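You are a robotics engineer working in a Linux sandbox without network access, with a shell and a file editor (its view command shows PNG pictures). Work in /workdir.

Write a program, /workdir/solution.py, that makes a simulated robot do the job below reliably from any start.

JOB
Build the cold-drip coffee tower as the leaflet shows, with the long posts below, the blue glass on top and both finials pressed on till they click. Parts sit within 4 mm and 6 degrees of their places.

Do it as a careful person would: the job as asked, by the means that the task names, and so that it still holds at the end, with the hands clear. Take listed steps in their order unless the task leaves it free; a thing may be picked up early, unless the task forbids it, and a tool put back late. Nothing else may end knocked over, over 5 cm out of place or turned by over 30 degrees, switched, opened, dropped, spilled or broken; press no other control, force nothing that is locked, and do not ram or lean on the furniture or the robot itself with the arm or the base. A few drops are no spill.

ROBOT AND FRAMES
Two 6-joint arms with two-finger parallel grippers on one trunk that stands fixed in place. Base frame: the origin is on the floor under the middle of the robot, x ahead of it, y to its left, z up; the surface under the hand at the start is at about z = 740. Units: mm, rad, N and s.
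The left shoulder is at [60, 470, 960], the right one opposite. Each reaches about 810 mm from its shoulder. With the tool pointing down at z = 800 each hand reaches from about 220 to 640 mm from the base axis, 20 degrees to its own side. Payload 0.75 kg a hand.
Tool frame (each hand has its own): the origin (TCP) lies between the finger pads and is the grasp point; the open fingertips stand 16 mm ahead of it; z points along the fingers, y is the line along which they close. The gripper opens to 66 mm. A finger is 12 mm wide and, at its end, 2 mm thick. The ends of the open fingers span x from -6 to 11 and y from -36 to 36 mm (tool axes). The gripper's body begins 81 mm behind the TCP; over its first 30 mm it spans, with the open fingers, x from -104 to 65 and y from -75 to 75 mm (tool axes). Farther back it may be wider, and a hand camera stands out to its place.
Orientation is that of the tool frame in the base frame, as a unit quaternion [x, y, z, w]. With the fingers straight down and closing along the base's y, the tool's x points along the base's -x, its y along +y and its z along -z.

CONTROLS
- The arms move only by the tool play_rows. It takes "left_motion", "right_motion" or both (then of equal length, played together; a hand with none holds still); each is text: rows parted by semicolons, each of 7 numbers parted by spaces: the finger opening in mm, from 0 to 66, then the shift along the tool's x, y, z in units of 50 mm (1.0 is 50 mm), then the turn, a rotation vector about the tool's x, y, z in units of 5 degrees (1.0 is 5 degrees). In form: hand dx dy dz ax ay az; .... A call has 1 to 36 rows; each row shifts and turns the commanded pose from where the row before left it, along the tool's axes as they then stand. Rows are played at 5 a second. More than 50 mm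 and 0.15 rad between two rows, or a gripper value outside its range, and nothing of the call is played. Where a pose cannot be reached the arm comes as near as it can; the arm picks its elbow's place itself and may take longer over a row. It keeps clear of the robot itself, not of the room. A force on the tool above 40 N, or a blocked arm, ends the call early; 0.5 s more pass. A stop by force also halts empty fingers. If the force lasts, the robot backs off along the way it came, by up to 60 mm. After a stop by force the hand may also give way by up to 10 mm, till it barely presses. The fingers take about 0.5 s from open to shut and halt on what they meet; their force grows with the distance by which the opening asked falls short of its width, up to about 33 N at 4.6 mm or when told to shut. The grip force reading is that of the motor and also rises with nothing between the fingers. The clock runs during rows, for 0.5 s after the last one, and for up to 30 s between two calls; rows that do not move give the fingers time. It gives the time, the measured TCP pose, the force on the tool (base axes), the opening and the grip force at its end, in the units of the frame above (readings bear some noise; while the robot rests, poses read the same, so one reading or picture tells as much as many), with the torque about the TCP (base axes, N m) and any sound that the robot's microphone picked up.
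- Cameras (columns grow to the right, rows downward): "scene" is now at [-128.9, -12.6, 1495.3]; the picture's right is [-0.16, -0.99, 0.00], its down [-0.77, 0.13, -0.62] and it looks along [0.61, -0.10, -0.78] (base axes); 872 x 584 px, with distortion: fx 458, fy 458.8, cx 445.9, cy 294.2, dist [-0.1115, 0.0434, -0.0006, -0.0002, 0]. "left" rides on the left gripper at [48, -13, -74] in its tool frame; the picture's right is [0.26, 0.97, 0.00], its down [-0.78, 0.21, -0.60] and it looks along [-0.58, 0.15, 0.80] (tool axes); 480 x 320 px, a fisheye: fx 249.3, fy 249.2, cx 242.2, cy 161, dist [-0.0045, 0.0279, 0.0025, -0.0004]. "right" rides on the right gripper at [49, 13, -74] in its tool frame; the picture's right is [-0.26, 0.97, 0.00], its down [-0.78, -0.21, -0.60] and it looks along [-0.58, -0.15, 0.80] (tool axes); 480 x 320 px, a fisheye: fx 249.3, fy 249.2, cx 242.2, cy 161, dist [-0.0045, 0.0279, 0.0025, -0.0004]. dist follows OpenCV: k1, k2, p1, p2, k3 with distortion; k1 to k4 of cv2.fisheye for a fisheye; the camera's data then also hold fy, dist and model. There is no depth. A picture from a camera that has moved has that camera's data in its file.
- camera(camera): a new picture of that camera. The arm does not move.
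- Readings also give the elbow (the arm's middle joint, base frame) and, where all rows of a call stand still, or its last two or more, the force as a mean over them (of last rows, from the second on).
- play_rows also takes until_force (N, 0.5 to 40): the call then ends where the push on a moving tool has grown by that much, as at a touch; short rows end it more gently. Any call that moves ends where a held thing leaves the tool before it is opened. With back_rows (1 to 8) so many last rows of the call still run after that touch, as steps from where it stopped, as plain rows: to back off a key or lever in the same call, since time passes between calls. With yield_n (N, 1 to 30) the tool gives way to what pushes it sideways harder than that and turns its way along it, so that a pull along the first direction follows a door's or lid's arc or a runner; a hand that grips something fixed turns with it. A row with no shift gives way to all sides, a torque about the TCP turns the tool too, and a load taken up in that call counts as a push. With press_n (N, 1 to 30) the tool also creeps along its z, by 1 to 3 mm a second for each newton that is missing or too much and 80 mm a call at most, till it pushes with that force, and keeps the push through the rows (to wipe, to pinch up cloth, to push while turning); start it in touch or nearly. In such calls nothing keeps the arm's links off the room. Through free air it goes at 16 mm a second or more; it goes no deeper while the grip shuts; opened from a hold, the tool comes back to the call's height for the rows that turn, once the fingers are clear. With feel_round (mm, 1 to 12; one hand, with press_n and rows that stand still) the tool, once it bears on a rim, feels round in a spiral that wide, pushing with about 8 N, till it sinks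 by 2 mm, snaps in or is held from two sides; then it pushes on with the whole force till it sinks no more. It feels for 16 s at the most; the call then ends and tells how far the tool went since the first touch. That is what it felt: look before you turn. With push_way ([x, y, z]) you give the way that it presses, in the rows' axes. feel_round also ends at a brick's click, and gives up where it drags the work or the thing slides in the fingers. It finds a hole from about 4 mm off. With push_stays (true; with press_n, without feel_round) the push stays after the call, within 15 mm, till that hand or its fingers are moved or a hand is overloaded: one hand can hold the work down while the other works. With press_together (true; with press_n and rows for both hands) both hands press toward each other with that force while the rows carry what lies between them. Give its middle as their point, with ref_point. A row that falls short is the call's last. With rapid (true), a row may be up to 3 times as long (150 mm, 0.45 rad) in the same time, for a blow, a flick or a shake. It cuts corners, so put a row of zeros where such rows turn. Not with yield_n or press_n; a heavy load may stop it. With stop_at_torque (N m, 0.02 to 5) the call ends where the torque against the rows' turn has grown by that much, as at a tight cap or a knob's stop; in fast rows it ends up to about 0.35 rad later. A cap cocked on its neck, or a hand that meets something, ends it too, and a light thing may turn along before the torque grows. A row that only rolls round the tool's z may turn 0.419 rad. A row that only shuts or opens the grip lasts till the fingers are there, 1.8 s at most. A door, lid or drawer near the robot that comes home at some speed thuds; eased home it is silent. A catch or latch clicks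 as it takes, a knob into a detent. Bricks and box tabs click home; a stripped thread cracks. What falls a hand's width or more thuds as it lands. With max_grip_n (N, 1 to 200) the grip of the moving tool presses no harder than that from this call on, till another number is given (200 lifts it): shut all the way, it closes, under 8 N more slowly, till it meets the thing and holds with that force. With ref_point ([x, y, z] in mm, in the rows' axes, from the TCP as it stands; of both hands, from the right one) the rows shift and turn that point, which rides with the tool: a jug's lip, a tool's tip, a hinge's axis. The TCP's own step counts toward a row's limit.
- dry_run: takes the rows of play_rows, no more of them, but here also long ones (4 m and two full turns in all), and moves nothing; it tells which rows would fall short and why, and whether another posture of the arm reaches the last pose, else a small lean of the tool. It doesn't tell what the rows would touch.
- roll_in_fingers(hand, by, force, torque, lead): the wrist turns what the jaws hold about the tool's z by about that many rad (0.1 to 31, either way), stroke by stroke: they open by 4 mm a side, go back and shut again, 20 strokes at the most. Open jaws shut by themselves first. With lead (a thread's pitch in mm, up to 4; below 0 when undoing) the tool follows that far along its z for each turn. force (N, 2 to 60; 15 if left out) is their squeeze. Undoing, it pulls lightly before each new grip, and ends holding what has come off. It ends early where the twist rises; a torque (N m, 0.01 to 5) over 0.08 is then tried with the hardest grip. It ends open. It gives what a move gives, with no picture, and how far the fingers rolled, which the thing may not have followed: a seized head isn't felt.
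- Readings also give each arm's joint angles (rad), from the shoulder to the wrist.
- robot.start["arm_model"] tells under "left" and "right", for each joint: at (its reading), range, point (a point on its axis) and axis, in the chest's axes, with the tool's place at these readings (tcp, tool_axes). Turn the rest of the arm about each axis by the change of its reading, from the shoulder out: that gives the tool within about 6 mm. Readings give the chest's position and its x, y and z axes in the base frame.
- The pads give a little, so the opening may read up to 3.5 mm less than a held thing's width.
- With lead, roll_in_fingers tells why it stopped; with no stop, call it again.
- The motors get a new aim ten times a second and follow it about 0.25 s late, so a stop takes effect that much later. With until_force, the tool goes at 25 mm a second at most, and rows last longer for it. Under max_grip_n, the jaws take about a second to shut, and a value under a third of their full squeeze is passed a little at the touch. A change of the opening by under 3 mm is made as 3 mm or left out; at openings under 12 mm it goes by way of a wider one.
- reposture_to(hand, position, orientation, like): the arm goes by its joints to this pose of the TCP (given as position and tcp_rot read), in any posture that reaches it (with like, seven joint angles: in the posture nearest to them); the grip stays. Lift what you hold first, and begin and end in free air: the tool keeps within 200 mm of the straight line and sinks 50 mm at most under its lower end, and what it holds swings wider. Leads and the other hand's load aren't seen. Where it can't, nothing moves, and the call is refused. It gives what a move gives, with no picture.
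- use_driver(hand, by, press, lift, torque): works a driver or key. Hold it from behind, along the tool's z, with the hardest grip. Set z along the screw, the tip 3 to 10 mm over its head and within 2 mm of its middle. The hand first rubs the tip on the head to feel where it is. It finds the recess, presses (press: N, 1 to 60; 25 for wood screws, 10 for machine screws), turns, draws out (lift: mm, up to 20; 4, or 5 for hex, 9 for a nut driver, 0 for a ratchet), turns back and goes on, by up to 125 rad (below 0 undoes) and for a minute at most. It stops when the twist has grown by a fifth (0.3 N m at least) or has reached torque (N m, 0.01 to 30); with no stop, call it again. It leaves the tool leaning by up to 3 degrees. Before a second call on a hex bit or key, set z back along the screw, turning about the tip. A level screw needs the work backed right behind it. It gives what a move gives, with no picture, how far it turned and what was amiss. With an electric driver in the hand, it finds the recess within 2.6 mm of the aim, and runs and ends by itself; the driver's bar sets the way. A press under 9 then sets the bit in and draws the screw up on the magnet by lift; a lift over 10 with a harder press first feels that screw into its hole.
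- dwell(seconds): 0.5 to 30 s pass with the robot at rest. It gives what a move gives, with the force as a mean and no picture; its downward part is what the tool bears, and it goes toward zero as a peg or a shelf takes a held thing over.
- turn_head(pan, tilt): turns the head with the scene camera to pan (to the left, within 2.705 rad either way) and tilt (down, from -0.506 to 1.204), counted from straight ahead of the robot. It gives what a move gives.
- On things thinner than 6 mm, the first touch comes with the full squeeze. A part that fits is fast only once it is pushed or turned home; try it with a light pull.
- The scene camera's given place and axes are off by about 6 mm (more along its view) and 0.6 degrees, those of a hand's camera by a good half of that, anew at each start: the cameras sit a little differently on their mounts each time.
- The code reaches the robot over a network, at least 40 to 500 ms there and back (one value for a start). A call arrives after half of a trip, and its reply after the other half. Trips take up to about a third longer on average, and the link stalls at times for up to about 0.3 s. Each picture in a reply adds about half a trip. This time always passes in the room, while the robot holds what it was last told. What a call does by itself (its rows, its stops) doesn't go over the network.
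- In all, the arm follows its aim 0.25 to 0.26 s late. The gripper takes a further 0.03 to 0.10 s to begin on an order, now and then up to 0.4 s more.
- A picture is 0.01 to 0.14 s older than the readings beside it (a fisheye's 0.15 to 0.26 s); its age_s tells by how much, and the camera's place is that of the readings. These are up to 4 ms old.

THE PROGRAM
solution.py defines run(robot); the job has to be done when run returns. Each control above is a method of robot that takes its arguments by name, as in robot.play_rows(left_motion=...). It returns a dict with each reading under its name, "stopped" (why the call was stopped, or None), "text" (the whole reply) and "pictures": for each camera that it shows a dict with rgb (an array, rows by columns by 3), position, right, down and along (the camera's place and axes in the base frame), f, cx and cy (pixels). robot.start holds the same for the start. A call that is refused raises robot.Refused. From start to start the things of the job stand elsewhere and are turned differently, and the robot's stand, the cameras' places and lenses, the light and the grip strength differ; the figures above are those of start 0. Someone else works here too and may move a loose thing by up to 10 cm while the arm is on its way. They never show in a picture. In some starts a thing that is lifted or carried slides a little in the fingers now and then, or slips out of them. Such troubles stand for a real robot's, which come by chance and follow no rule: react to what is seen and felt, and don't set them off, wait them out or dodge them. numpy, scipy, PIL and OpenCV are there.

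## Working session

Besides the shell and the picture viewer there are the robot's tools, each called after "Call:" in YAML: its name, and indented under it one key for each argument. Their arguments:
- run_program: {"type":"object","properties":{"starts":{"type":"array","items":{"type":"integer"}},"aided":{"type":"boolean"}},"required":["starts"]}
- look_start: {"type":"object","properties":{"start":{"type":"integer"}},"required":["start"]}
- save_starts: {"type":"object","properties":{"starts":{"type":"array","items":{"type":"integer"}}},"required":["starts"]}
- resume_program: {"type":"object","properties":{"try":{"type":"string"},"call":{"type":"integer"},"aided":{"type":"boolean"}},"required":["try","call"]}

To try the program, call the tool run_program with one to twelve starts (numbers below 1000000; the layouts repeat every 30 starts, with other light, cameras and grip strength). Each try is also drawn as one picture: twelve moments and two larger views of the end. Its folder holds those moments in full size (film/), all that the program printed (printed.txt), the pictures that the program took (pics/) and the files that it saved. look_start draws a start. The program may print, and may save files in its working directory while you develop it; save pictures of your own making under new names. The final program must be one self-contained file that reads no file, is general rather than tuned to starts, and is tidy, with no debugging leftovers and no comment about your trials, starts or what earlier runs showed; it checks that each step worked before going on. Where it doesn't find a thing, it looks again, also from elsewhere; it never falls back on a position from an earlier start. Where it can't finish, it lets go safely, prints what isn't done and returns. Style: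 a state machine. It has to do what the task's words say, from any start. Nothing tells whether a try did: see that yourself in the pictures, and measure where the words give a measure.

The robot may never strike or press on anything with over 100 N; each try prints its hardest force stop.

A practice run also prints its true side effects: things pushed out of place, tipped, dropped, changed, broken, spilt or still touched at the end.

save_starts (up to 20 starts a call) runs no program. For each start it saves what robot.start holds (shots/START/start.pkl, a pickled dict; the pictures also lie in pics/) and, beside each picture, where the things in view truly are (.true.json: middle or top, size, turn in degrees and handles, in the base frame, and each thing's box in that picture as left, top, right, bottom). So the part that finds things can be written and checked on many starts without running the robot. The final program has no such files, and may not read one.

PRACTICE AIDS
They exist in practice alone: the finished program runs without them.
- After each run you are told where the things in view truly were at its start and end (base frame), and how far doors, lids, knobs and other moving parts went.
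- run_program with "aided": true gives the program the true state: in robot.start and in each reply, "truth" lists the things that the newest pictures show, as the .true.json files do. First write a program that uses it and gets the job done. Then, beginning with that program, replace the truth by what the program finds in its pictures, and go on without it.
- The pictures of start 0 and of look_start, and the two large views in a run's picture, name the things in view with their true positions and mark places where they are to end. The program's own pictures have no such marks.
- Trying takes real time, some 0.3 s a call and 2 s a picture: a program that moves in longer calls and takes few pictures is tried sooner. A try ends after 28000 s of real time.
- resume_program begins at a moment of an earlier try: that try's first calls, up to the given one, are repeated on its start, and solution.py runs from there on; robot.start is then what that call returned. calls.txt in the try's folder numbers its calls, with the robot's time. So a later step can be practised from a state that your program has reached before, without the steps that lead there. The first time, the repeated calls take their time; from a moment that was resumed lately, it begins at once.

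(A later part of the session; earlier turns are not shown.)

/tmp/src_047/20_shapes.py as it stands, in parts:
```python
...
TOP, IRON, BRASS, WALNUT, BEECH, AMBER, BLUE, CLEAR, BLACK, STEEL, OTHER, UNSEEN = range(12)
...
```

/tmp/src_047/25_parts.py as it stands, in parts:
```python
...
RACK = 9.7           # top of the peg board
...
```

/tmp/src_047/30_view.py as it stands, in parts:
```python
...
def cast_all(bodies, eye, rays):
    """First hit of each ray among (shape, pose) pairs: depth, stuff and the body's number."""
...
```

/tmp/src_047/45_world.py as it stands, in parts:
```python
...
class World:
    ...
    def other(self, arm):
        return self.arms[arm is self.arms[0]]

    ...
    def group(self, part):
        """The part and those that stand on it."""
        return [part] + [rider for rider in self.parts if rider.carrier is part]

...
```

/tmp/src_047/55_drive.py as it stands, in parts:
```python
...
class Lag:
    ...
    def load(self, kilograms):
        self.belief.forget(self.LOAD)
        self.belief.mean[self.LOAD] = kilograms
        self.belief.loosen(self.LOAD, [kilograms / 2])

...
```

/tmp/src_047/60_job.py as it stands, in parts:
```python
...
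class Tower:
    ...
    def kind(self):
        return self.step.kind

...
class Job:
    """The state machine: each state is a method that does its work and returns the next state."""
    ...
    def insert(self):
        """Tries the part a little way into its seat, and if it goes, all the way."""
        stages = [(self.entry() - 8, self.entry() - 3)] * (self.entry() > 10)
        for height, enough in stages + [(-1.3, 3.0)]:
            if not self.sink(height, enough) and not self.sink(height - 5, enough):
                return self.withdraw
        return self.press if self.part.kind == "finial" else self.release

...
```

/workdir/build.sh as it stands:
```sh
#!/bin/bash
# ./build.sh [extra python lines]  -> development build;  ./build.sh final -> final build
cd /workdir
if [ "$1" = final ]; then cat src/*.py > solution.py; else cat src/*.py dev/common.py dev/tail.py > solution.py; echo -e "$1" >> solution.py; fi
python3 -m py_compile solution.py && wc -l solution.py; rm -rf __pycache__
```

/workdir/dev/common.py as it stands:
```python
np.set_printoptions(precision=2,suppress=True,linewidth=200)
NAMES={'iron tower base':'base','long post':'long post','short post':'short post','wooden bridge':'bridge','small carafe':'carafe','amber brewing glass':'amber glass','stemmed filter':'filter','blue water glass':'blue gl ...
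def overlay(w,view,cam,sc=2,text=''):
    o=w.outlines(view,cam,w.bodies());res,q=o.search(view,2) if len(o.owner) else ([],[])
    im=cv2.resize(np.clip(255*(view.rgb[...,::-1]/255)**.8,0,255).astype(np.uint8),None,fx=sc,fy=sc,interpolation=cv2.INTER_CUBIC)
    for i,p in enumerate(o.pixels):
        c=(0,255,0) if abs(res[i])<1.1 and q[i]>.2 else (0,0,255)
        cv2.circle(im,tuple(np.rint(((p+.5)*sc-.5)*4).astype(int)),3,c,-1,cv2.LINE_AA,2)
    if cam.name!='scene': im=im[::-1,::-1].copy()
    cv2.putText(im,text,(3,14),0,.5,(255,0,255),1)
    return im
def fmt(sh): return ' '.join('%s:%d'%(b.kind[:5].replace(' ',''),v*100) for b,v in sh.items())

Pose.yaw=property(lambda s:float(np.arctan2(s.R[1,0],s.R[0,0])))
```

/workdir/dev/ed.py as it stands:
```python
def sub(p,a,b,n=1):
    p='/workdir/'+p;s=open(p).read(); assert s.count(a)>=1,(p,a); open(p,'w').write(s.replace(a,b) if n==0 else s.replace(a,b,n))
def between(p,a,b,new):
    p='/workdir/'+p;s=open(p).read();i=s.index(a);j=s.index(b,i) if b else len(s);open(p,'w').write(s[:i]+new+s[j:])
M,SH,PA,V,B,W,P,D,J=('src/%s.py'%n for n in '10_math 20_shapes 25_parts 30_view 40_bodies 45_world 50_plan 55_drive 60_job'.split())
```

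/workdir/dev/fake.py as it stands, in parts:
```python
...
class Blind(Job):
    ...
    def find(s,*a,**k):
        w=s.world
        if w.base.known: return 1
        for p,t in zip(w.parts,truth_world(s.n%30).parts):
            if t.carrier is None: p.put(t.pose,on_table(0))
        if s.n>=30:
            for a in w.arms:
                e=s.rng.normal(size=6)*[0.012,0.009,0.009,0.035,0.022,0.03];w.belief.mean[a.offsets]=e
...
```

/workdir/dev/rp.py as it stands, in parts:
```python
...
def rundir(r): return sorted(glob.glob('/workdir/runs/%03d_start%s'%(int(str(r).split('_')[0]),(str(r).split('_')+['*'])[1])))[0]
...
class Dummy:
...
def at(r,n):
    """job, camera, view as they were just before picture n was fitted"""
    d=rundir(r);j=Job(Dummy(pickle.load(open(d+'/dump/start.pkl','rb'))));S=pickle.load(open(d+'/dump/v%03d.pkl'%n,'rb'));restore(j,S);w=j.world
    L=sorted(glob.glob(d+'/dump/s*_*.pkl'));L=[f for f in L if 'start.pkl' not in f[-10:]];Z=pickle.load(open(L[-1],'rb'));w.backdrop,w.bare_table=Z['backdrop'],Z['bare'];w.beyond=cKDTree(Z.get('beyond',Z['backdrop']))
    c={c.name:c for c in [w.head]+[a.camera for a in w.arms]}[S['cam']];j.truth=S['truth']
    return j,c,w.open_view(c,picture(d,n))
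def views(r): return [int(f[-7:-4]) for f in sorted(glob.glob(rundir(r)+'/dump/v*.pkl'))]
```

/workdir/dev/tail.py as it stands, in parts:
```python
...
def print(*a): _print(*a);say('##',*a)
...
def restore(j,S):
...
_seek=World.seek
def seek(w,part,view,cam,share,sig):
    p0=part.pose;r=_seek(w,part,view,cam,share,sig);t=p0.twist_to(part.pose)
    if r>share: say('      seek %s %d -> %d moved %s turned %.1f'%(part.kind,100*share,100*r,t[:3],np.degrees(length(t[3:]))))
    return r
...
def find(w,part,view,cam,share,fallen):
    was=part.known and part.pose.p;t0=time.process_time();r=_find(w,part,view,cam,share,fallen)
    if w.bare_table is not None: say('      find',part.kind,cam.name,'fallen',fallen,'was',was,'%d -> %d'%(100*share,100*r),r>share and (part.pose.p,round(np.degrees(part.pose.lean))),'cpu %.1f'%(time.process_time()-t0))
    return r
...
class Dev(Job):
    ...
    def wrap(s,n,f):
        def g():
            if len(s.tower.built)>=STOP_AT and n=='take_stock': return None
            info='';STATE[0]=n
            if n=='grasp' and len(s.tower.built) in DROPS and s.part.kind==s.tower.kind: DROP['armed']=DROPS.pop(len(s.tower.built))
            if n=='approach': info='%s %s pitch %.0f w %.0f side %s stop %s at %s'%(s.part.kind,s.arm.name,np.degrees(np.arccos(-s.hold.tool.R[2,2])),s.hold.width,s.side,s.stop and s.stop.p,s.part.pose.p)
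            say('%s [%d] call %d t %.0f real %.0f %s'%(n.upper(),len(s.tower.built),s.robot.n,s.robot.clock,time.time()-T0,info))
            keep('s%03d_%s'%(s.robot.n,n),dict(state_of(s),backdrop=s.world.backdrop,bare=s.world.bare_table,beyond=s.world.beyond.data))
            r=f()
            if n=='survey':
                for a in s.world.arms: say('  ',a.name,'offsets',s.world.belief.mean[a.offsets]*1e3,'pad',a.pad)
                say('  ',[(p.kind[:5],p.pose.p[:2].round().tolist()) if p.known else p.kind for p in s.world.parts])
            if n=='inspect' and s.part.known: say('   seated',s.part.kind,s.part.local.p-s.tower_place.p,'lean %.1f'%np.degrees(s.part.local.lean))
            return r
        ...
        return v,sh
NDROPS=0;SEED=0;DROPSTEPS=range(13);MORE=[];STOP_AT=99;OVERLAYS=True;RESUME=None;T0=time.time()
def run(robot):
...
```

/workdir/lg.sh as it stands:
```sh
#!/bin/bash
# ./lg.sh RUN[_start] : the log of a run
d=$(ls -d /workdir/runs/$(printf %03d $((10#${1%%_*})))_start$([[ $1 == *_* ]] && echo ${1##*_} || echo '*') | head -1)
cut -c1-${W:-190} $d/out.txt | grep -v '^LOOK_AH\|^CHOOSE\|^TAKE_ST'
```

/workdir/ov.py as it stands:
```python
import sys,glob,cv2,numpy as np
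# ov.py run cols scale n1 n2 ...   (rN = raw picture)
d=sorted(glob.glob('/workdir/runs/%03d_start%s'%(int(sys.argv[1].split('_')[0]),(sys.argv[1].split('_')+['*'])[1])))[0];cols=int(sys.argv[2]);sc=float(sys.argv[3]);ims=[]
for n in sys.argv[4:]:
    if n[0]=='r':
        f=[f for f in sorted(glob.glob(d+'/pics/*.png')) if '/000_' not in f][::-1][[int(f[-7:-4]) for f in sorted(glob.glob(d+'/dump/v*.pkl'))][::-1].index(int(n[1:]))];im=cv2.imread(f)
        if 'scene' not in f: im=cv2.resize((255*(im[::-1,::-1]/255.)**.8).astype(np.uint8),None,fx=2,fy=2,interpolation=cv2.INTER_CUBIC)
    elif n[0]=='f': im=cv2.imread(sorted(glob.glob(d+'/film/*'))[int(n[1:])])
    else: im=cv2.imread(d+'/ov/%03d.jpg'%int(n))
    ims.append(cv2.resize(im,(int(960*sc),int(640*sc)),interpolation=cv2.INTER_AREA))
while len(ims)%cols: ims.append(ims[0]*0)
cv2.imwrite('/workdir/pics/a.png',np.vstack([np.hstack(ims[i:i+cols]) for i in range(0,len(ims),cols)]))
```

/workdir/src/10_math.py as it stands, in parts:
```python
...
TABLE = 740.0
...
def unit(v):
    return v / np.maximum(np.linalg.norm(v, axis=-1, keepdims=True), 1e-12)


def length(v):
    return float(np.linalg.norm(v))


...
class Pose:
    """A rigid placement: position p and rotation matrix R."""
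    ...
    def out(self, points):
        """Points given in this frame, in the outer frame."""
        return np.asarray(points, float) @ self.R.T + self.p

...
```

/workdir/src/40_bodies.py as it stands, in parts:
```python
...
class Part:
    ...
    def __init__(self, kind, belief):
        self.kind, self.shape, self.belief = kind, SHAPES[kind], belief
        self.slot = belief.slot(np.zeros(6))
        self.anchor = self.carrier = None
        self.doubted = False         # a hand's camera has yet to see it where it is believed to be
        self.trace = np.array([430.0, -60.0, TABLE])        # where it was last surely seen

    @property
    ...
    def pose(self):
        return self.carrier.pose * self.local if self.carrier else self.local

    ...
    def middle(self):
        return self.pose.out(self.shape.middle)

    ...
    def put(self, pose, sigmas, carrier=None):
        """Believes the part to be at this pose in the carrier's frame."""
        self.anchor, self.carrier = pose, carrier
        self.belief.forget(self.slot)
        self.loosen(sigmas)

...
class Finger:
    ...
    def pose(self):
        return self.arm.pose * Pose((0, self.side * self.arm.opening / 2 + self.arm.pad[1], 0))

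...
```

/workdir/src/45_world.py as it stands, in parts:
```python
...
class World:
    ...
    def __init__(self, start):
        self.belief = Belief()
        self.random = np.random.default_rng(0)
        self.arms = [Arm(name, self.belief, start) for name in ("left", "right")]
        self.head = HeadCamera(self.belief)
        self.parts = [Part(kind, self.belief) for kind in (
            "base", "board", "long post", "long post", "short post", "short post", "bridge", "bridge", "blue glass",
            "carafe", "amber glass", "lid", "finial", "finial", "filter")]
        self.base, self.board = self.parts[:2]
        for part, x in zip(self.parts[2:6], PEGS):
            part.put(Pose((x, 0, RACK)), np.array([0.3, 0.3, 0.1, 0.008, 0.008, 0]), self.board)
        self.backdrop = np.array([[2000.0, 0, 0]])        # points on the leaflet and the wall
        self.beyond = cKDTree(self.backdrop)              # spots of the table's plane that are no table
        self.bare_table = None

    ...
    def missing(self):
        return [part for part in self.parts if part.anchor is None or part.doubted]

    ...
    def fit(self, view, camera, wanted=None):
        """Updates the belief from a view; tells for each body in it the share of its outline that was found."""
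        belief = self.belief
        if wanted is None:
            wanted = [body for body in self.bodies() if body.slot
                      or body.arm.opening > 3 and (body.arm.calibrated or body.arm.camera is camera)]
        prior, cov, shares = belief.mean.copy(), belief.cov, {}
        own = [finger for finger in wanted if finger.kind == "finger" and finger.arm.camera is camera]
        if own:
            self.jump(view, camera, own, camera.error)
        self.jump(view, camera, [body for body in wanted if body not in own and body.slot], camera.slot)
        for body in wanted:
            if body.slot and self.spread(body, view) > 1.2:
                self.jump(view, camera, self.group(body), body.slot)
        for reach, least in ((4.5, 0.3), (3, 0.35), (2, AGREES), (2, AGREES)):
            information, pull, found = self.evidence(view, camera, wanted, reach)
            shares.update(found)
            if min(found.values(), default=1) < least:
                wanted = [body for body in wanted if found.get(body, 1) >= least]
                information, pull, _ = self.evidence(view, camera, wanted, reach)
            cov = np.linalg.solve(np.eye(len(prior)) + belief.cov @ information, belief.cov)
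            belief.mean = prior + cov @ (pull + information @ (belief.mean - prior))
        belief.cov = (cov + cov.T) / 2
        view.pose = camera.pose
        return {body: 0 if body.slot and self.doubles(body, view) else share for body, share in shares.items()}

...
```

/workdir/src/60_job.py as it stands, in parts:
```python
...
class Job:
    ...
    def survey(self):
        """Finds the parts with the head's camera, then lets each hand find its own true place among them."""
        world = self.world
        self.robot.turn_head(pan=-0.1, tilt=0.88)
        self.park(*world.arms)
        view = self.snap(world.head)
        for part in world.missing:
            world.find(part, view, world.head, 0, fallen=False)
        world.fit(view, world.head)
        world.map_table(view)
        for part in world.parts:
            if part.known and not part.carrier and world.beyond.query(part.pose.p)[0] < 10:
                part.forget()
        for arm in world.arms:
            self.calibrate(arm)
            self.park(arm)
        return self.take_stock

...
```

View /workdir/pics/a.png

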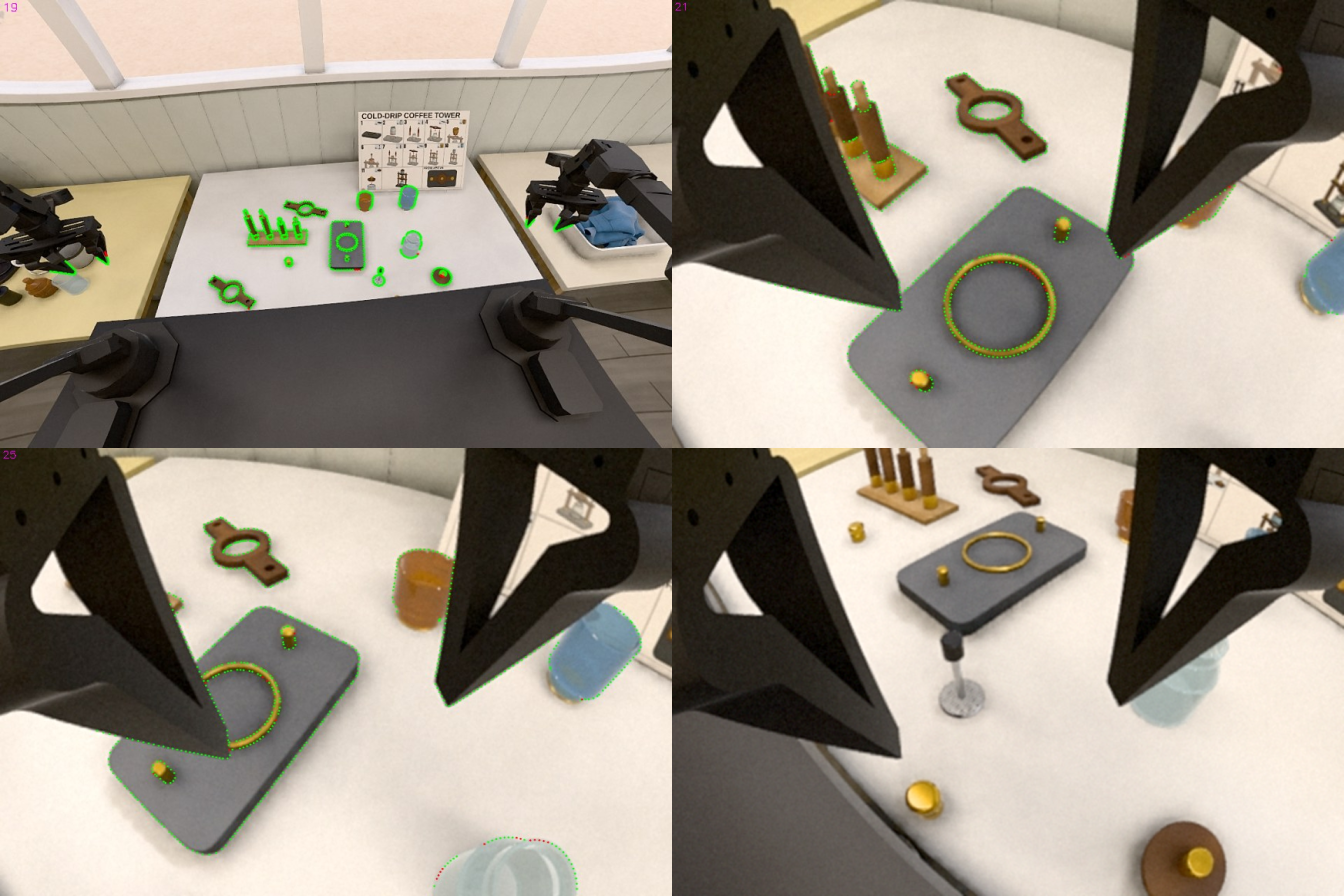

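```bash
cd /workdir/dev; cat > e5.py <<'E'
from ed import *
between(W,"        return {body: 0 if body.slot and self.doubles","    def seek(",'''        return {body: 0 if body.slot and body.doubted and self.explained(body, view) else share
                for body, share in shares.items()}

    def explained(self, part, view):
        """Whether a part's pose merely covers other parts of the same stuff in a view."""
        eye, skin = view.pose.p, part.pose.out(part.shape.skin)
        others = [other for other in self.parts if other.known and not other.doubted and other not in self.group(part)]
        own, anyway = (cast_all([(body.shape, body.pose) for body in bodies], eye, unit(skin - eye))[1]
                       for bodies in ([part], others))
        return (own == anyway)[own != OTHER].mean() > 0.45

''')
sub(B,'''        self.doubted = False         # a hand's camera has yet to see it where it is believed to be
        self.trace = np.array([430.0, -60.0, TABLE])        # where it was last surely seen
''','''        self.doubted = True          # a hand's camera has yet to see it where it is believed to be
        self.trace = np.array([225.0, -60.0, TABLE])        # where it was last surely seen, or the deck would hide it
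''')
sub(W,'''            part.put(Pose((x, 0, RACK)), np.array([0.3, 0.3, 0.1, 0.008, 0.008, 0]), self.board)
''','''            part.put(Pose((x, 0, RACK)), np.array([0.3, 0.3, 0.1, 0.008, 0.008, 0]), self.board)
            part.doubted = False
''')
sub(W,"if part.anchor is None or part.doubted]","if part.doubted]")
sub(J,'''            world.find(part, view, world.head, 0, fallen=False)
        world.fit''','''            world.find(part, view, world.head, 0, fallen=False)
            part.doubted = not part.known
        world.fit''')
E
python3 e5.py; cd ..; grep -n "anchor" src/*.py dev/fake.py | cut -c1-170; grep -n "doubted" dev/*.py | cut -c1-120
```

```text
src/40_bodies.py:35:        self.anchor = self.carrier = None
src/40_bodies.py:41:        return self.anchor is not None and (self.carrier is None or self.carrier.known)
src/40_bodies.py:45:        return self.anchor.nudged(self.belief.mean[self.slot])
src/40_bodies.py:61:        self.anchor = self.carrier = None
src/40_bodies.py:65:        self.anchor, self.carrier = pose, carrier
src/45_world.py:276:        before = best = belief.mean, belief.cov, part.anchor, part.carrier
src/45_world.py:289:                    share, record, best = found, found - handicap, (belief.mean, belief.cov, part.anchor, None)
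src/45_world.py:292:            belief.mean, belief.cov, part.anchor, part.carrier = before
src/45_world.py:294:        belief.mean, belief.cov, part.anchor, part.carrier = best
src/60_job.py:467:            part.anchor = part.carrier = None
dev/fake.py:26:    old=p.anchor,p.carrier;p.anchor,p.carrier=pose,None
dev/fake.py:27:    mine=np.vstack([g.pose.out(g.shape.skin) for g in w.group(p)]);G=w.group(p);p.anchor,p.carrier=old
dev/e5.py:2:between(W,"        return {body: 0 if body.slot and self.doubles","    def seek(",'''        return {body: 0
dev/e5.py:8:        others = [other for other in self.parts if other.known and not other.doubted and other not in self.g
dev/e5.py:14:sub(B,'''        self.doubted = False         # a hand's camera has yet to see it where it is believed to b
dev/e5.py:16:''','''        self.doubted = True          # a hand's camera has yet to see it where it is believed to be
dev/e5.py:21:            part.doubted = False
dev/e5.py:23:sub(W,"if part.anchor is None or part.doubted]","if part.doubted]")
dev/e5.py:26:            part.doubted = not part.known
dev/fake.py:43:            if p.known: p.doubted=False
dev/tail.py:25:        arms=[(a.q,a.opening,ix(a.held),a.calibrated,pr(a.camera.mount),a.camera.white) for a in w.arms],
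dev/tail.py:38:    for p,d in zip(w.parts,S.get('doubted',[])): p.doubted=d
```

```bash
cd /workdir/dev; export OMP_NUM_THREADS=1; cat > t34.py <<'E'
from rp import *
for r in sys.argv[1:]:
    n=views(r)[0];j,c,v=at(r,n);w=j.world
    for p in w.parts: p.doubted=p.anchor is None
    for p in w.missing:
        w.find(p,v,c,0,False);p.doubted=not p.known
    d=rundir(r);S=pickle.load(open(sorted(glob.glob(d+'/dump/s*_approach.pkl'))[0],'rb'));k=Job(Dummy(pickle.load(open(d+'/dump/start.pkl','rb'))));restore(k,S)
    far=[(p.kind,p.pose.p[:2].round().tolist()) for p in w.parts if p.known and min(length(p.middle-o.middle) for o in k.world.parts if o.kind==p.kind and o.known)>18]
    print(r,'missing',[p.kind for p in w.missing],'far',far,flush=True)
E
L=$(cd ../runs; ls -d 036_* 041_* 047_* | sed 's/start//'); echo $L | tr ' ' '\n' | awk 'NR%2' | xargs python3 t34.py > /tmp/a1.txt & echo $L | tr ' ' '\n' | awk 'NR%2==0' | xargs python3 t34.py > /tmp/a2.txt; wait; cat /tmp/a1.txt /tmp/a2.txt | sort | grep -v "missing \[\] far \[\]"; cat /tmp/a1.txt /tmp/a2.txt | wc -l
```

```text
036_13 missing ['bridge', 'filter'] far [('finial', [700.0, 494.0])]
036_14 missing ['lid'] far []
036_15 missing [] far [('base', [512.0, -85.0])]
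036_7 missing [] far [('blue glass', [296.0, -121.0])]
041_23 missing [] far [('lid', [252.0, -191.0])]
041_24 missing [] far [('blue glass', [330.0, -39.0])]
047_38 missing ['finial'] far []
36
```

```bash
cd /workdir; W=330 ./lg.sh 36_13 | sed -n 20,40p | grep -v " mv "; W=330 ./lg.sh 36_14 | sed -n 20,30p | grep -v " mv ";  python3 ov.py 36_13 2 0.8 r4 19; cp pics/a.png pics/b.png; python3 ov.py 36_14 2 0.8 r4 19; python3 -c "
import cv2,numpy as np
cv2.imwrite('pics/a.png',np.vstack([cv2.imread('pics/b.png')[100:420],cv2.imread('pics/a.png')[100:420]]))"
```

```text
   right offsets [-17.8  -0.7  -2.5  80.   -3.2  -6. ] pad [2.5 0.  6. ]
   [('base', [449.0, -265.0]), ('board', [529.0, 43.0]), ('long ', [549.0, 115.0]), ('long ', [536.0, 67.0]), ('short', [522.0, 18.0]), ('short', [508.0, -30.0]), ('bridg', [384.0, 146.0]), ('bridg', [219.0, 125.0]), ('blue ', [581.0, -343.0]), ('caraf', [539.0, -471.0]), ('amber', [303.0, -217.0]), ('lid', [422.0, -445.0]), ('f
   19 look S  | mean 94 of 17 
APPROACH [0] call 19 t 44 real 91 carafe right pitch 20 w 60 side 0 stop None at [ 539.1 -470.5  740. ]
   21 look R caraf 98 | err [-7.8  2.5  0. ] tilt 0 | mean 98 of 5 
   23 look R caraf 99 | err [-7.8  2.5  0. ] tilt 0 | mean 99 of 5 
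GRASP [0] call 25 t 57 real 111 
   28 look R caraf 99 | err [-8.   2.6  0.3] tilt 0 | mean 98 of 4 
CARRY [0] call 28 t 60 real 119 
ALIGN [0] call 30 t 71 real 139 
   31 look R caraf 99 off [ 1.1  0.1 24.4] (1.1) sig [0.9 0.6 0.8] lean 1.9 inhand [3.  0.  3.5] | err [-8.4  1.5  0.9] tilt 2 | mean 98 of 6 
   32 look L caraf 93 off [ 1.6  0.3 23.9] (1.6) sig [0.6 0.5 0.5] lean 2.2 inhand [ 2.8 -0.   4.2] | err [-8.   1.7  0.3] tilt 2 | mean 93 of 10 
   34 look R caraf 100 off [-0.8  0.  12.3] (0.8) sig [0.5 0.4 0.5] lean 0.3 inhand [ 2.9 -0.   4.3] | err [-8.2  1.3 -0.2] tilt 0 | mean 95 of 5 
   [('base', [484.0, 93.0]), ('board', [440.0, 308.0]), ('long ', [428.0, 382.0]), ('long ', [436.0, 332.0]), ('short', [444.0, 283.0]), ('short', [452.0, 233.0]), ('bridg', [340.0, 257.0]), ('bridg', [239.0, 329.0]), ('blue ', [282.0, -142.0]), ('caraf', [404.0, -335.0]), ('amber', [310.0, 96.0]), ('lid', [219.0, 73.0]), ('fini
   19 look S  | mean 94 of 18 
APPROACH [0] call 19 t 48 real 83 carafe right pitch 40 w 60 side 0 stop None at [ 404.3 -334.7  740. ]
   21 look R caraf 99 | err [4.4 0.  0. ] tilt 0 | mean 99 of 6 
   23 look R caraf 94 | err [ 4.5 -0.1  0. ] tilt 0 | mean 89 of 6 
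GRASP [0] call 24 t 60 real 100 
   27 look R caraf 93 | err [ 4.6 -0.6  1. ] tilt 0 | mean 94 of 4 
```

View /workdir/pics/a.png

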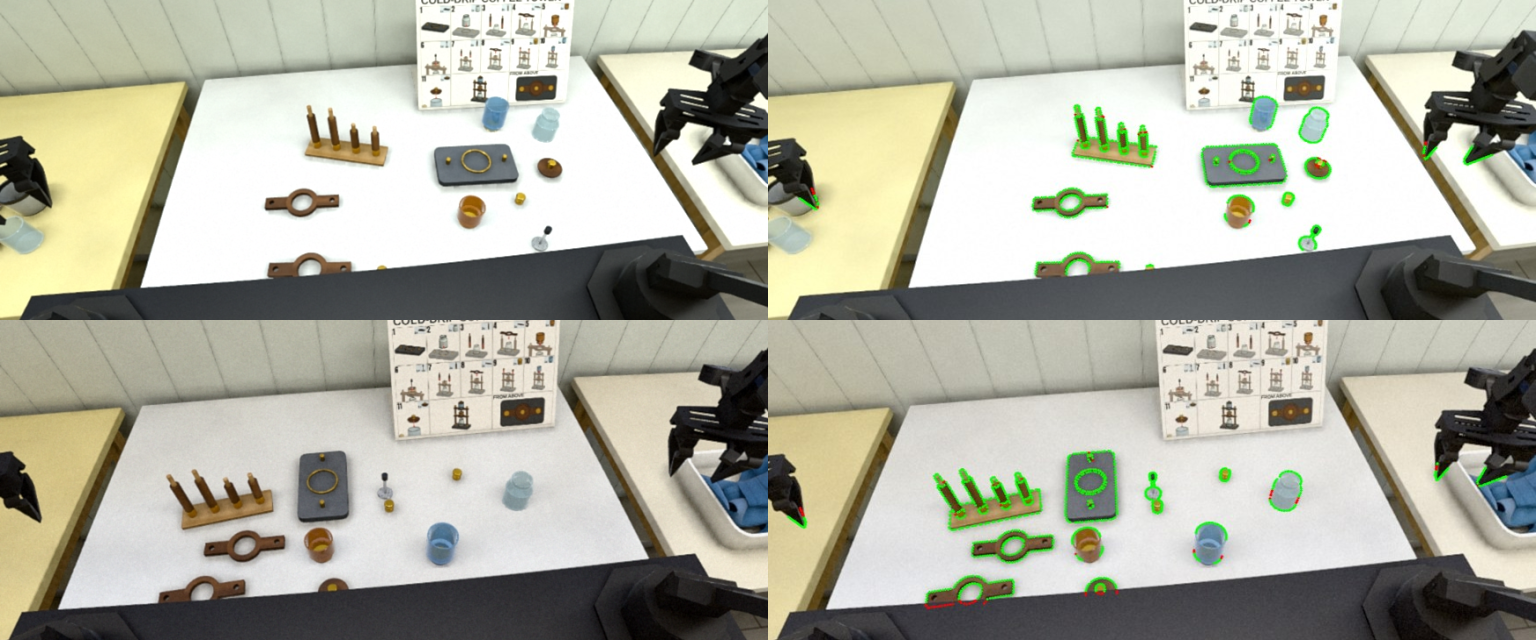

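```bash
cd /workdir; python3 - <<'E'
import sys;sys.path.insert(0,'dev')
from ed import *
sub('dev/tail.py',"            if len(s.tower.built)>=STOP_AT and n=='take_stock': return None\n","""            if len(s.tower.built)>=STOP_AT and n=='take_stock': return None
            if STOP_AT==0.5 and n=='look_ahead':
                T=s.robot.truth;print('found',[(p.kind[:5],p.middle.round().astype(int).tolist()) for p in s.world.parts[6:]]);return None
""")
sub('dev/tail.py',"    was=part.known and part.pose.p;","    if cam.name=='scene' and part.kind in BLIND and not part.known and (part.kind not in('bridge','finial') or sum(p.known for p in w.parts if p.kind==part.kind)): return share\n    was=part.known and part.pose.p;")
sub('dev/tail.py',"NDROPS=0;","BLIND=();NDROPS=0;")
E
./build.sh "STOP_AT=0.5;BLIND=('finial','lid','bridge')"
```

```text
2437 solution.py
```

Call:
run_program:
  starts: [8,13,14,10]
  aided: true

```text
start 8: the program ran to its end; ended at 67 s after 28 calls; force stops 0; side effects: none; picture: runs/048_start8/film.png
truly, at the start (base frame, mm): iron tower base middle [421.0, -69.0, 759.0], turned -6.0 degrees; long post middle [483.0, 239.0, 817.0], turned -95.0 degrees; short post middle [475.0, 140.0, 797.0], turned -95.0 degrees; wooden bridge middle [283.0, 296.0, 746.0], turned -125.0 degrees; long post middle [479.0, 189.0, 817.0], turned -95.0 degrees; short post middle [471.0, 90.0, 797.0], turned -95.0 degrees; wooden bridge middle [603.0, 67.0, 746.0], turned 66.0 degrees; small carafe middle [379.0, -274.0, 778.0], turned -9.0 degrees; amber brewing glass middle [590.0, -155.0, 769.0], turned -89.0 degrees; stemmed filter middle [279.0, -152.0, 774.0], turned 96.0 degrees; blue water glass middle [578.0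, -311.0, 780.0], turned -95.0 degrees; wooden lid middle [266.0, -347.0, 755.0], turned -24.0 degrees; brass finial middle [369.0, 123.0, 752.0], turned 21.0 degrees; brass finial middle [204.0, -191.0, 752.0], turned -51.0 degrees; peg board middle [477.0, 165.0, 752.0], turned -95.0 degrees
truly, at the end (base frame, mm): iron tower base middle [421.0, -69.0, 759.0], turned -6.0 degrees; long post middle [483.0, 239.0, 817.0], turned -95.0 degrees; short post middle [475.0, 140.0, 797.0], turned -95.0 degrees; wooden bridge middle [283.0, 296.0, 746.0], turned -125.0 degrees; long post middle [479.0, 189.0, 817.0], turned -95.0 degrees; short post middle [471.0, 90.0, 797.0], turned -95.0 degrees; wooden bridge middle [603.0, 67.0, 746.0], turned 66.0 degrees; small carafe middle [379.0, -274.0, 778.0], turned -9.0 degrees; amber brewing glass middle [590.0, -155.0, 769.0], turned -89.0 degrees; stemmed filter middle [279.0, -152.0, 774.0], turned 96.0 degrees; blue water glass middle [578.0, -311.0, 780.0], turned -95.0 degrees; wooden lid middle [266.0, -347.0, 755.0], turned -24.0 degrees; brass finial middle [369.0, 123.0, 752.0], turned 21.0 degrees; brass finial middle [204.0, -191.0, 752.0], turned -51.0 degrees; peg board middle [477.0, 165.0, 752.0], turned -95.0 degrees
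found [('bridg', [280, 296, 746]), ('bridg', [600, 66, 746]), ('blue ', [575, -312, 780]), ('caraf', [375, -274, 778]), ('amber', [587, -155, 769]), ('lid', [263, -347, 755]), ('finia', [367, 123, 752]), ('finia', [201, -191, 752]), ('filte', [276, -152, 774])]

start 13: the program ran to its end; ended at 277 s after 48 calls; force stops 0; side effects: none; picture: runs/048_start13/film.png
truly, at the start (base frame, mm): iron tower base middle [458.0, -266.0, 759.0], turned -92.0 degrees; long post middle [558.0, 113.0, 817.0], turned -106.0 degrees; short post middle [530.0, 17.0, 797.0], turned -106.0 degrees; wooden bridge middle [228.0, 123.0, 746.0], turned -94.0 degrees; long post middle [544.0, 65.0, 817.0], turned -106.0 degrees; short post middle [517.0, -31.0, 797.0], turned -106.0 degrees; wooden bridge middle [393.0, 145.0, 746.0], turned -92.0 degrees; small carafe middle [547.0, -473.0, 778.0], turned 98.0 degrees; amber brewing glass middle [312.0, -219.0, 769.0], turned -85.0 degrees; stemmed filter middle [237.0, -357.0, 774.0], turned -131.0 degrees; blue water glass middle [589.0, -344.0, 780.0], turned 48.0 degrees; wooden lid middle [430.0, -446.0, 755.0], turned -101.0 degrees; brass finial middle [348.0, -344.0, 752.0], turned 122.0 degrees; brass finial middle [207.0, -21.0, 752.0], turned 132.0 degrees; juice beaker middle [345.0, 755.0, 773.0], turned -90.0 degrees; strainer cone middle [450.0, 795.0, 774.0], turned -90.0 degrees
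truly, at the end (base frame, mm): iron tower base middle [458.0, -266.0, 759.0], turned -92.0 degrees; long post middle [558.0, 113.0, 817.0], turned -106.0 degrees; short post middle [530.0, 17.0, 797.0], turned -106.0 degrees; wooden bridge middle [228.0, 123.0, 746.0], turned -94.0 degrees; long post middle [544.0, 65.0, 817.0], turned -106.0 degrees; short post middle [517.0, -31.0, 797.0], turned -106.0 degrees; wooden bridge middle [393.0, 145.0, 746.0], turned -92.0 degrees; small carafe middle [547.0, -473.0, 778.0], turned 98.0 degrees; amber brewing glass middle [312.0, -219.0, 769.0], turned -85.0 degrees; stemmed filter middle [237.0, -357.0, 774.0], turned -131.0 degrees; blue water glass middle [589.0, -344.0, 780.0], turned 48.0 degrees; wooden lid middle [430.0, -446.0, 755.0], turned -101.0 degrees; brass finial middle [348.0, -344.0, 752.0], turned 122.0 degrees; brass finial middle [207.0, -21.0, 752.0], turned 132.0 degrees; coffee tower leaflet middle [757.0, -371.0, 873.0], turned -91.0 degrees; peg board middle [537.0, 41.0, 752.0], turned -106.0 degrees
found [('bridg', [386, 147, 746]), ('bridg', [222, 126, 746]), ('blue ', [585, -341, 780]), ('caraf', [543, -469, 778]), ('amber', [306, -216, 769]), ('lid', [425, -444, 755]), ('finia', [343, -342, 752]), ('finia', [200, -18, 752]), ('filte', [232, -354, 774])]

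start 14: the program ran to its end; ended at 98 s after 33 calls; force stops 0; side effects: none; picture: runs/048_start14/film.png
truly, at the start (base frame, mm): iron tower base middle [478.0, 93.0, 759.0], turned -179.0 degrees; long post middle [422.0, 381.0, 817.0], turned -81.0 degrees; short post middle [437.0, 282.0, 797.0], turned -81.0 degrees; wooden bridge middle [232.0, 328.0, 746.0], turned -85.0 degrees; long post middle [429.0, 332.0, 817.0], turned -81.0 degrees; short post middle [445.0, 233.0, 797.0], turned -81.0 degrees; wooden bridge middle [334.0, 256.0, 746.0], turned -88.0 degrees; small carafe middle [400.0, -335.0, 778.0], turned 96.0 degrees; amber brewing glass middle [304.0, 95.0, 769.0], turned -79.0 degrees; stemmed filter middle [447.0, -46.0, 774.0], turned 180.0 degrees; blue water glass middle [276.0, -143.0, 780.0], turned -43.0 degrees; wooden lid middle [213.0, 72.0, 755.0], turned 121.0 degrees; brass finial middle [403.0, -51.0, 752.0], turned -176.0 degrees; brass finial middle [478.0, -215.0, 752.0], turned -99.0 degrees; peg board middle [433.0, 307.0, 752.0], turned -81.0 degrees
truly, at the end (base frame, mm): iron tower base middle [478.0, 93.0, 759.0], turned -179.0 degrees; long post middle [422.0, 381.0, 817.0], turned -81.0 degrees; short post middle [437.0, 282.0, 797.0], turned -81.0 degrees; wooden bridge middle [232.0, 328.0, 746.0], turned -85.0 degrees; long post middle [429.0, 332.0, 817.0], turned -81.0 degrees; short post middle [445.0, 233.0, 797.0], turned -81.0 degrees; wooden bridge middle [334.0, 256.0, 746.0], turned -88.0 degrees; small carafe middle [400.0, -335.0, 778.0], turned 96.0 degrees; amber brewing glass middle [304.0, 95.0, 769.0], turned -79.0 degrees; stemmed filter middle [447.0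, -46.0, 774.0], turned 180.0 degrees; blue water glass middle [276.0, -143.0, 780.0], turned -43.0 degrees; wooden lid middle [213.0, 72.0, 755.0], turned 121.0 degrees; brass finial middle [403.0, -51.0, 752.0], turned -176.0 degrees; brass finial middle [478.0, -215.0, 752.0], turned -99.0 degrees; coffee tower leaflet middle [711.0, -292.0, 873.0], turned -88.0 degrees; peg board middle [433.0, 307.0, 752.0], turned -81.0 degrees
found [('bridg', [339, 256, 746]), ('bridg', [237, 329, 746]), ('blue ', [280, -143, 780]), ('caraf', [402, -336, 778]), ('amber', [308, 95, 769]), ('lid', [217, 73, 755]), ('finia', [407, -52, 752]), ('finia', [481, -216, 752]), ('filte', [452, -47, 774])]

start 10: the program ran to its end; ended at 60 s after 25 calls; force stops 0; side effects: none; picture: runs/048_start10/film.png
truly, at the start (base frame, mm): iron tower base middle [577.0, -231.0, 759.0], turned -67.0 degrees; long post middle [635.0, 201.0, 817.0], turned -125.0 degrees; short post middle [578.0, 119.0, 797.0], turned -125.0 degrees; wooden bridge middle [375.0, 10.0, 746.0], turned 87.0 degrees; long post middle [606.0, 160.0, 817.0], turned -125.0 degrees; short post middle [549.0, 78.0, 797.0], turned -125.0 degrees; wooden bridge middle [395.0, 262.0, 746.0], turned 138.0 degrees; small carafe middle [501.0, -393.0, 778.0], turned -82.0 degrees; amber brewing glass middle [379.0, -377.0, 769.0], turned 31.0 degrees; stemmed filter middle [618.0, -50.0, 774.0], turned -88.0 degrees; blue water glass middle [508.0, -489.0, 780.0], turned -146.0 degrees; wooden lid middle [428.0, -268.0, 755.0], turned 145.0 degrees; brass finial middle [447.0, -172.0, 752.0], turned -65.0 degrees; brass finial middle [352.0, -207.0, 752.0], turned -44.0 degrees; juice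 beaker middle [445.0, 755.0, 773.0], turned -90.0 degrees; auger middle [440.0, 845.0, 778.0], turned -90.0 degrees
truly, at the end (base frame, mm): iron tower base middle [577.0, -231.0, 759.0], turned -67.0 degrees; long post middle [635.0, 201.0, 817.0], turned -125.0 degrees; short post middle [578.0, 119.0, 797.0], turned -125.0 degrees; wooden bridge middle [375.0, 10.0, 746.0], turned 87.0 degrees; long post middle [606.0, 160.0, 817.0], turned -125.0 degrees; short post middle [549.0, 78.0, 797.0], turned -125.0 degrees; wooden bridge middle [395.0, 262.0, 746.0], turned 138.0 degrees; small carafe middle [501.0, -393.0, 778.0], turned -82.0 degrees; amber brewing glass middle [379.0, -377.0, 769.0], turned 31.0 degrees; stemmed filter middle [618.0, -50.0, 774.0], turned -88.0 degrees; blue water glass middle [508.0, -489.0, 780.0], turned -146.0 degrees; wooden lid middle [428.0, -268.0, 755.0], turned 145.0 degrees; brass finial middle [447.0, -172.0, 752.0], turned -65.0 degrees; brass finial middle [352.0, -207.0, 752.0], turned -44.0 degrees; coffee tower leaflet middle [796.0, -457.0, 873.0], turned -91.0 degrees; peg board middle [592.0, 139.0, 752.0], turned -125.0 degrees
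found [('bridg', [398, 262, 746]), ('bridg', [378, 9, 746]), ('blue ', [508, -491, 780]), ('caraf', [500, -394, 778]), ('amber', [380, -378, 769]), ('lid', [428, -269, 746]), ('finia', [448, -174, 752]), ('finia', [353, -208, 752]), ('filte', [620, -52, 774])]
```

```bash
cd /workdir && ls && W=170 ./lg.sh 48_10 | head -80
```

```text
build.sh
crop.py
dev
lg.sh
mk.sh
mont.py
ov.py
pics
runs
shots
solution.py
src
start0
tab.py
SURVEY [0] call 0 t 0 real 0 
   2 4s mv L to [ 230.  520. 1020.] err [0.1 0.2 1.7] dq [  9 -13   2  -8  -6   5] F [4 1 1] w 66.0 g 0
   3 7s mv R to [ 230. -520. 1020.] err [ 1.8  0.7 -1.7] dq [ -5   1   5  10 -13  -7] F [ 5 -1  2] w 66.0 g 0
   5 17s mv L to [355. 239. 967.] err [0.1 1.  3. ] dq [-1 -5 -4 -3  8  1] F [-4  4  0] w 66.0 g 0
   6 look L  | mean 98 of 10 
   7 20s mv L to [227. 235. 885.] err [ 4.5 -0.7 -0.7] dq [-12  11 -10   1  -2 -11] F [ 4 -5  0] w 66.0 g 0
   8 look L  | mean 97 of 11 
   9 24s mv L to [440. -63. 865.] err [ 1.  -1.2 -4.6] dq [-1 13 -8  2 -4 -7] F [-2  2  2] w 66.0 g 0
   10 look L  | mean 99 of 6 
   11 29s mv L to [ 230.  520. 1020.] err [-2.   0.3  3.2] dq [ -3  -6  -7  -2  15 -10] F [4 1 1] w 66.0 g 0
   12 32s mv R to [ 356. -238.  967.] err [ 0.8 -0.1  3.4] dq [ 0 -6 -4 -3  3  2] F [-4 -4  0] w 66.0 g 0
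   13 look R  | mean 98 of 12 
   14 35s mv R to [ 227. -233.  884.] err [0.9 2.2 3.8] dq [  3  -2 -13  -2  14   3] F [ 4  5 -1] w 66.0 g 0
   15 look R  | mean 97 of 10 
   16 39s mv R to [ 442. -246.  863.] err [ 1.4 -0.4  2.7] dq [ -3  -4  -6  15   7 -21] F [-4 -3  2] w 66.0 g 0
   17 look R  | mean 95 of 7 
   18 43s mv R to [ 230. -520. 1020.] err [-0.4 -1.1  0.4] dq [-8  1 -2  1  3 -6] F [ 4 -1  2] w 66.0 g 0
   left offsets [  7.5  -4.2   1.5 -12.1 -33.5   6.5] pad [ 2.5 -0.2  6. ]
   right offsets [-8.2  3.1 -8.7 17.9 42.7 25. ] pad [2.5 0.2 6. ]
   [('base', [578.0, -233.0]), ('board', [595.0, 138.0]), ('long ', [638.0, 199.0]), ('long ', [610.0, 158.0]), ('short', [581.0, 118.0]), ('short', [552.0, 77.0]), ('bri
   19 look S  | mean 96 of 16 
COMB [0] call 19 t 43 real 79 
   20 49s mv L to [204. -12. 894.] err [-2.9  0.1  0.2] dq [ 4 -6 10  4 -7  2] F [-2  8  0] w 66.0 g 0
   21 look L  | mean 98 of 7 
      find bridge left fallen True was False 0 -> 99 (array([378. ,   9.5, 740. ]), 0) cpu 0.2
      seek lid 45 -> 62 moved [ 0.8 -1.1 -1.4] turned 2.4
      seek lid 47 -> 68 moved [ 1.6 -1.  -2.3] turned 4.0
      seek lid 45 -> 58 moved [ 0.9 -0.8 -1.5] turned 2.2
      seek lid 52 -> 74 moved [ 1.2 -1.5 -2.8] turned 4.4
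      seek lid 39 -> 56 moved [  7.5 -10.9   1.8] turned 9.8
      seek lid 55 -> 74 moved [ 0.8 -1.5 -3. ] turned 4.9
      find lid left fallen True was False 0 -> 91 (array([ 430.3, -270.4,  740. ]), 0) cpu 3.4
      find finial left fallen True was False 0 -> 100 (array([ 353.4, -208.6,  740. ]), 0) cpu 0.1
   22 look S  | mean 93 of 16 bridg:42
      find bridge scene fallen False was [378.1   9.2 740. ] 42 -> 42 False cpu 0.7
      find lid scene fallen True was [ 429.9 -269.8  740. ] 83 -> 96 (array([ 420.7, -265.3,  770.1]), 180) cpu 0.3
      find finial scene fallen True was [ 353.3 -208.4  740. ] 100 -> 100 False cpu 0.0
COMB [0] call 22 t 49 real 102 
   23 59s mv R to [ 393. -277.  863.] err [ 0.7 -0.2  1. ] dq [-1 -2 -1 -1  0  3] F [-4 -3  1] w 66.0 g 0
   24 look R  | mean 98 of 10 
      find lid right fallen True was [ 428.  -269.1  761.4] 100 -> 100 False cpu 0.0
      find finial right fallen True was [ 353.2 -208.3  740. ] 100 -> 100 False cpu 0.0
   25 look S  | mean 98 of 15 
## found [('bridg', [398, 262, 746]), ('bridg', [378, 9, 746]), ('blue ', [508, -491, 780]), ('caraf', [500, -394, 778]), ('amber', [380, -378, 769]), ('lid', [428, -269,
END real 113 /workdir/runs/048_start10 True
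```

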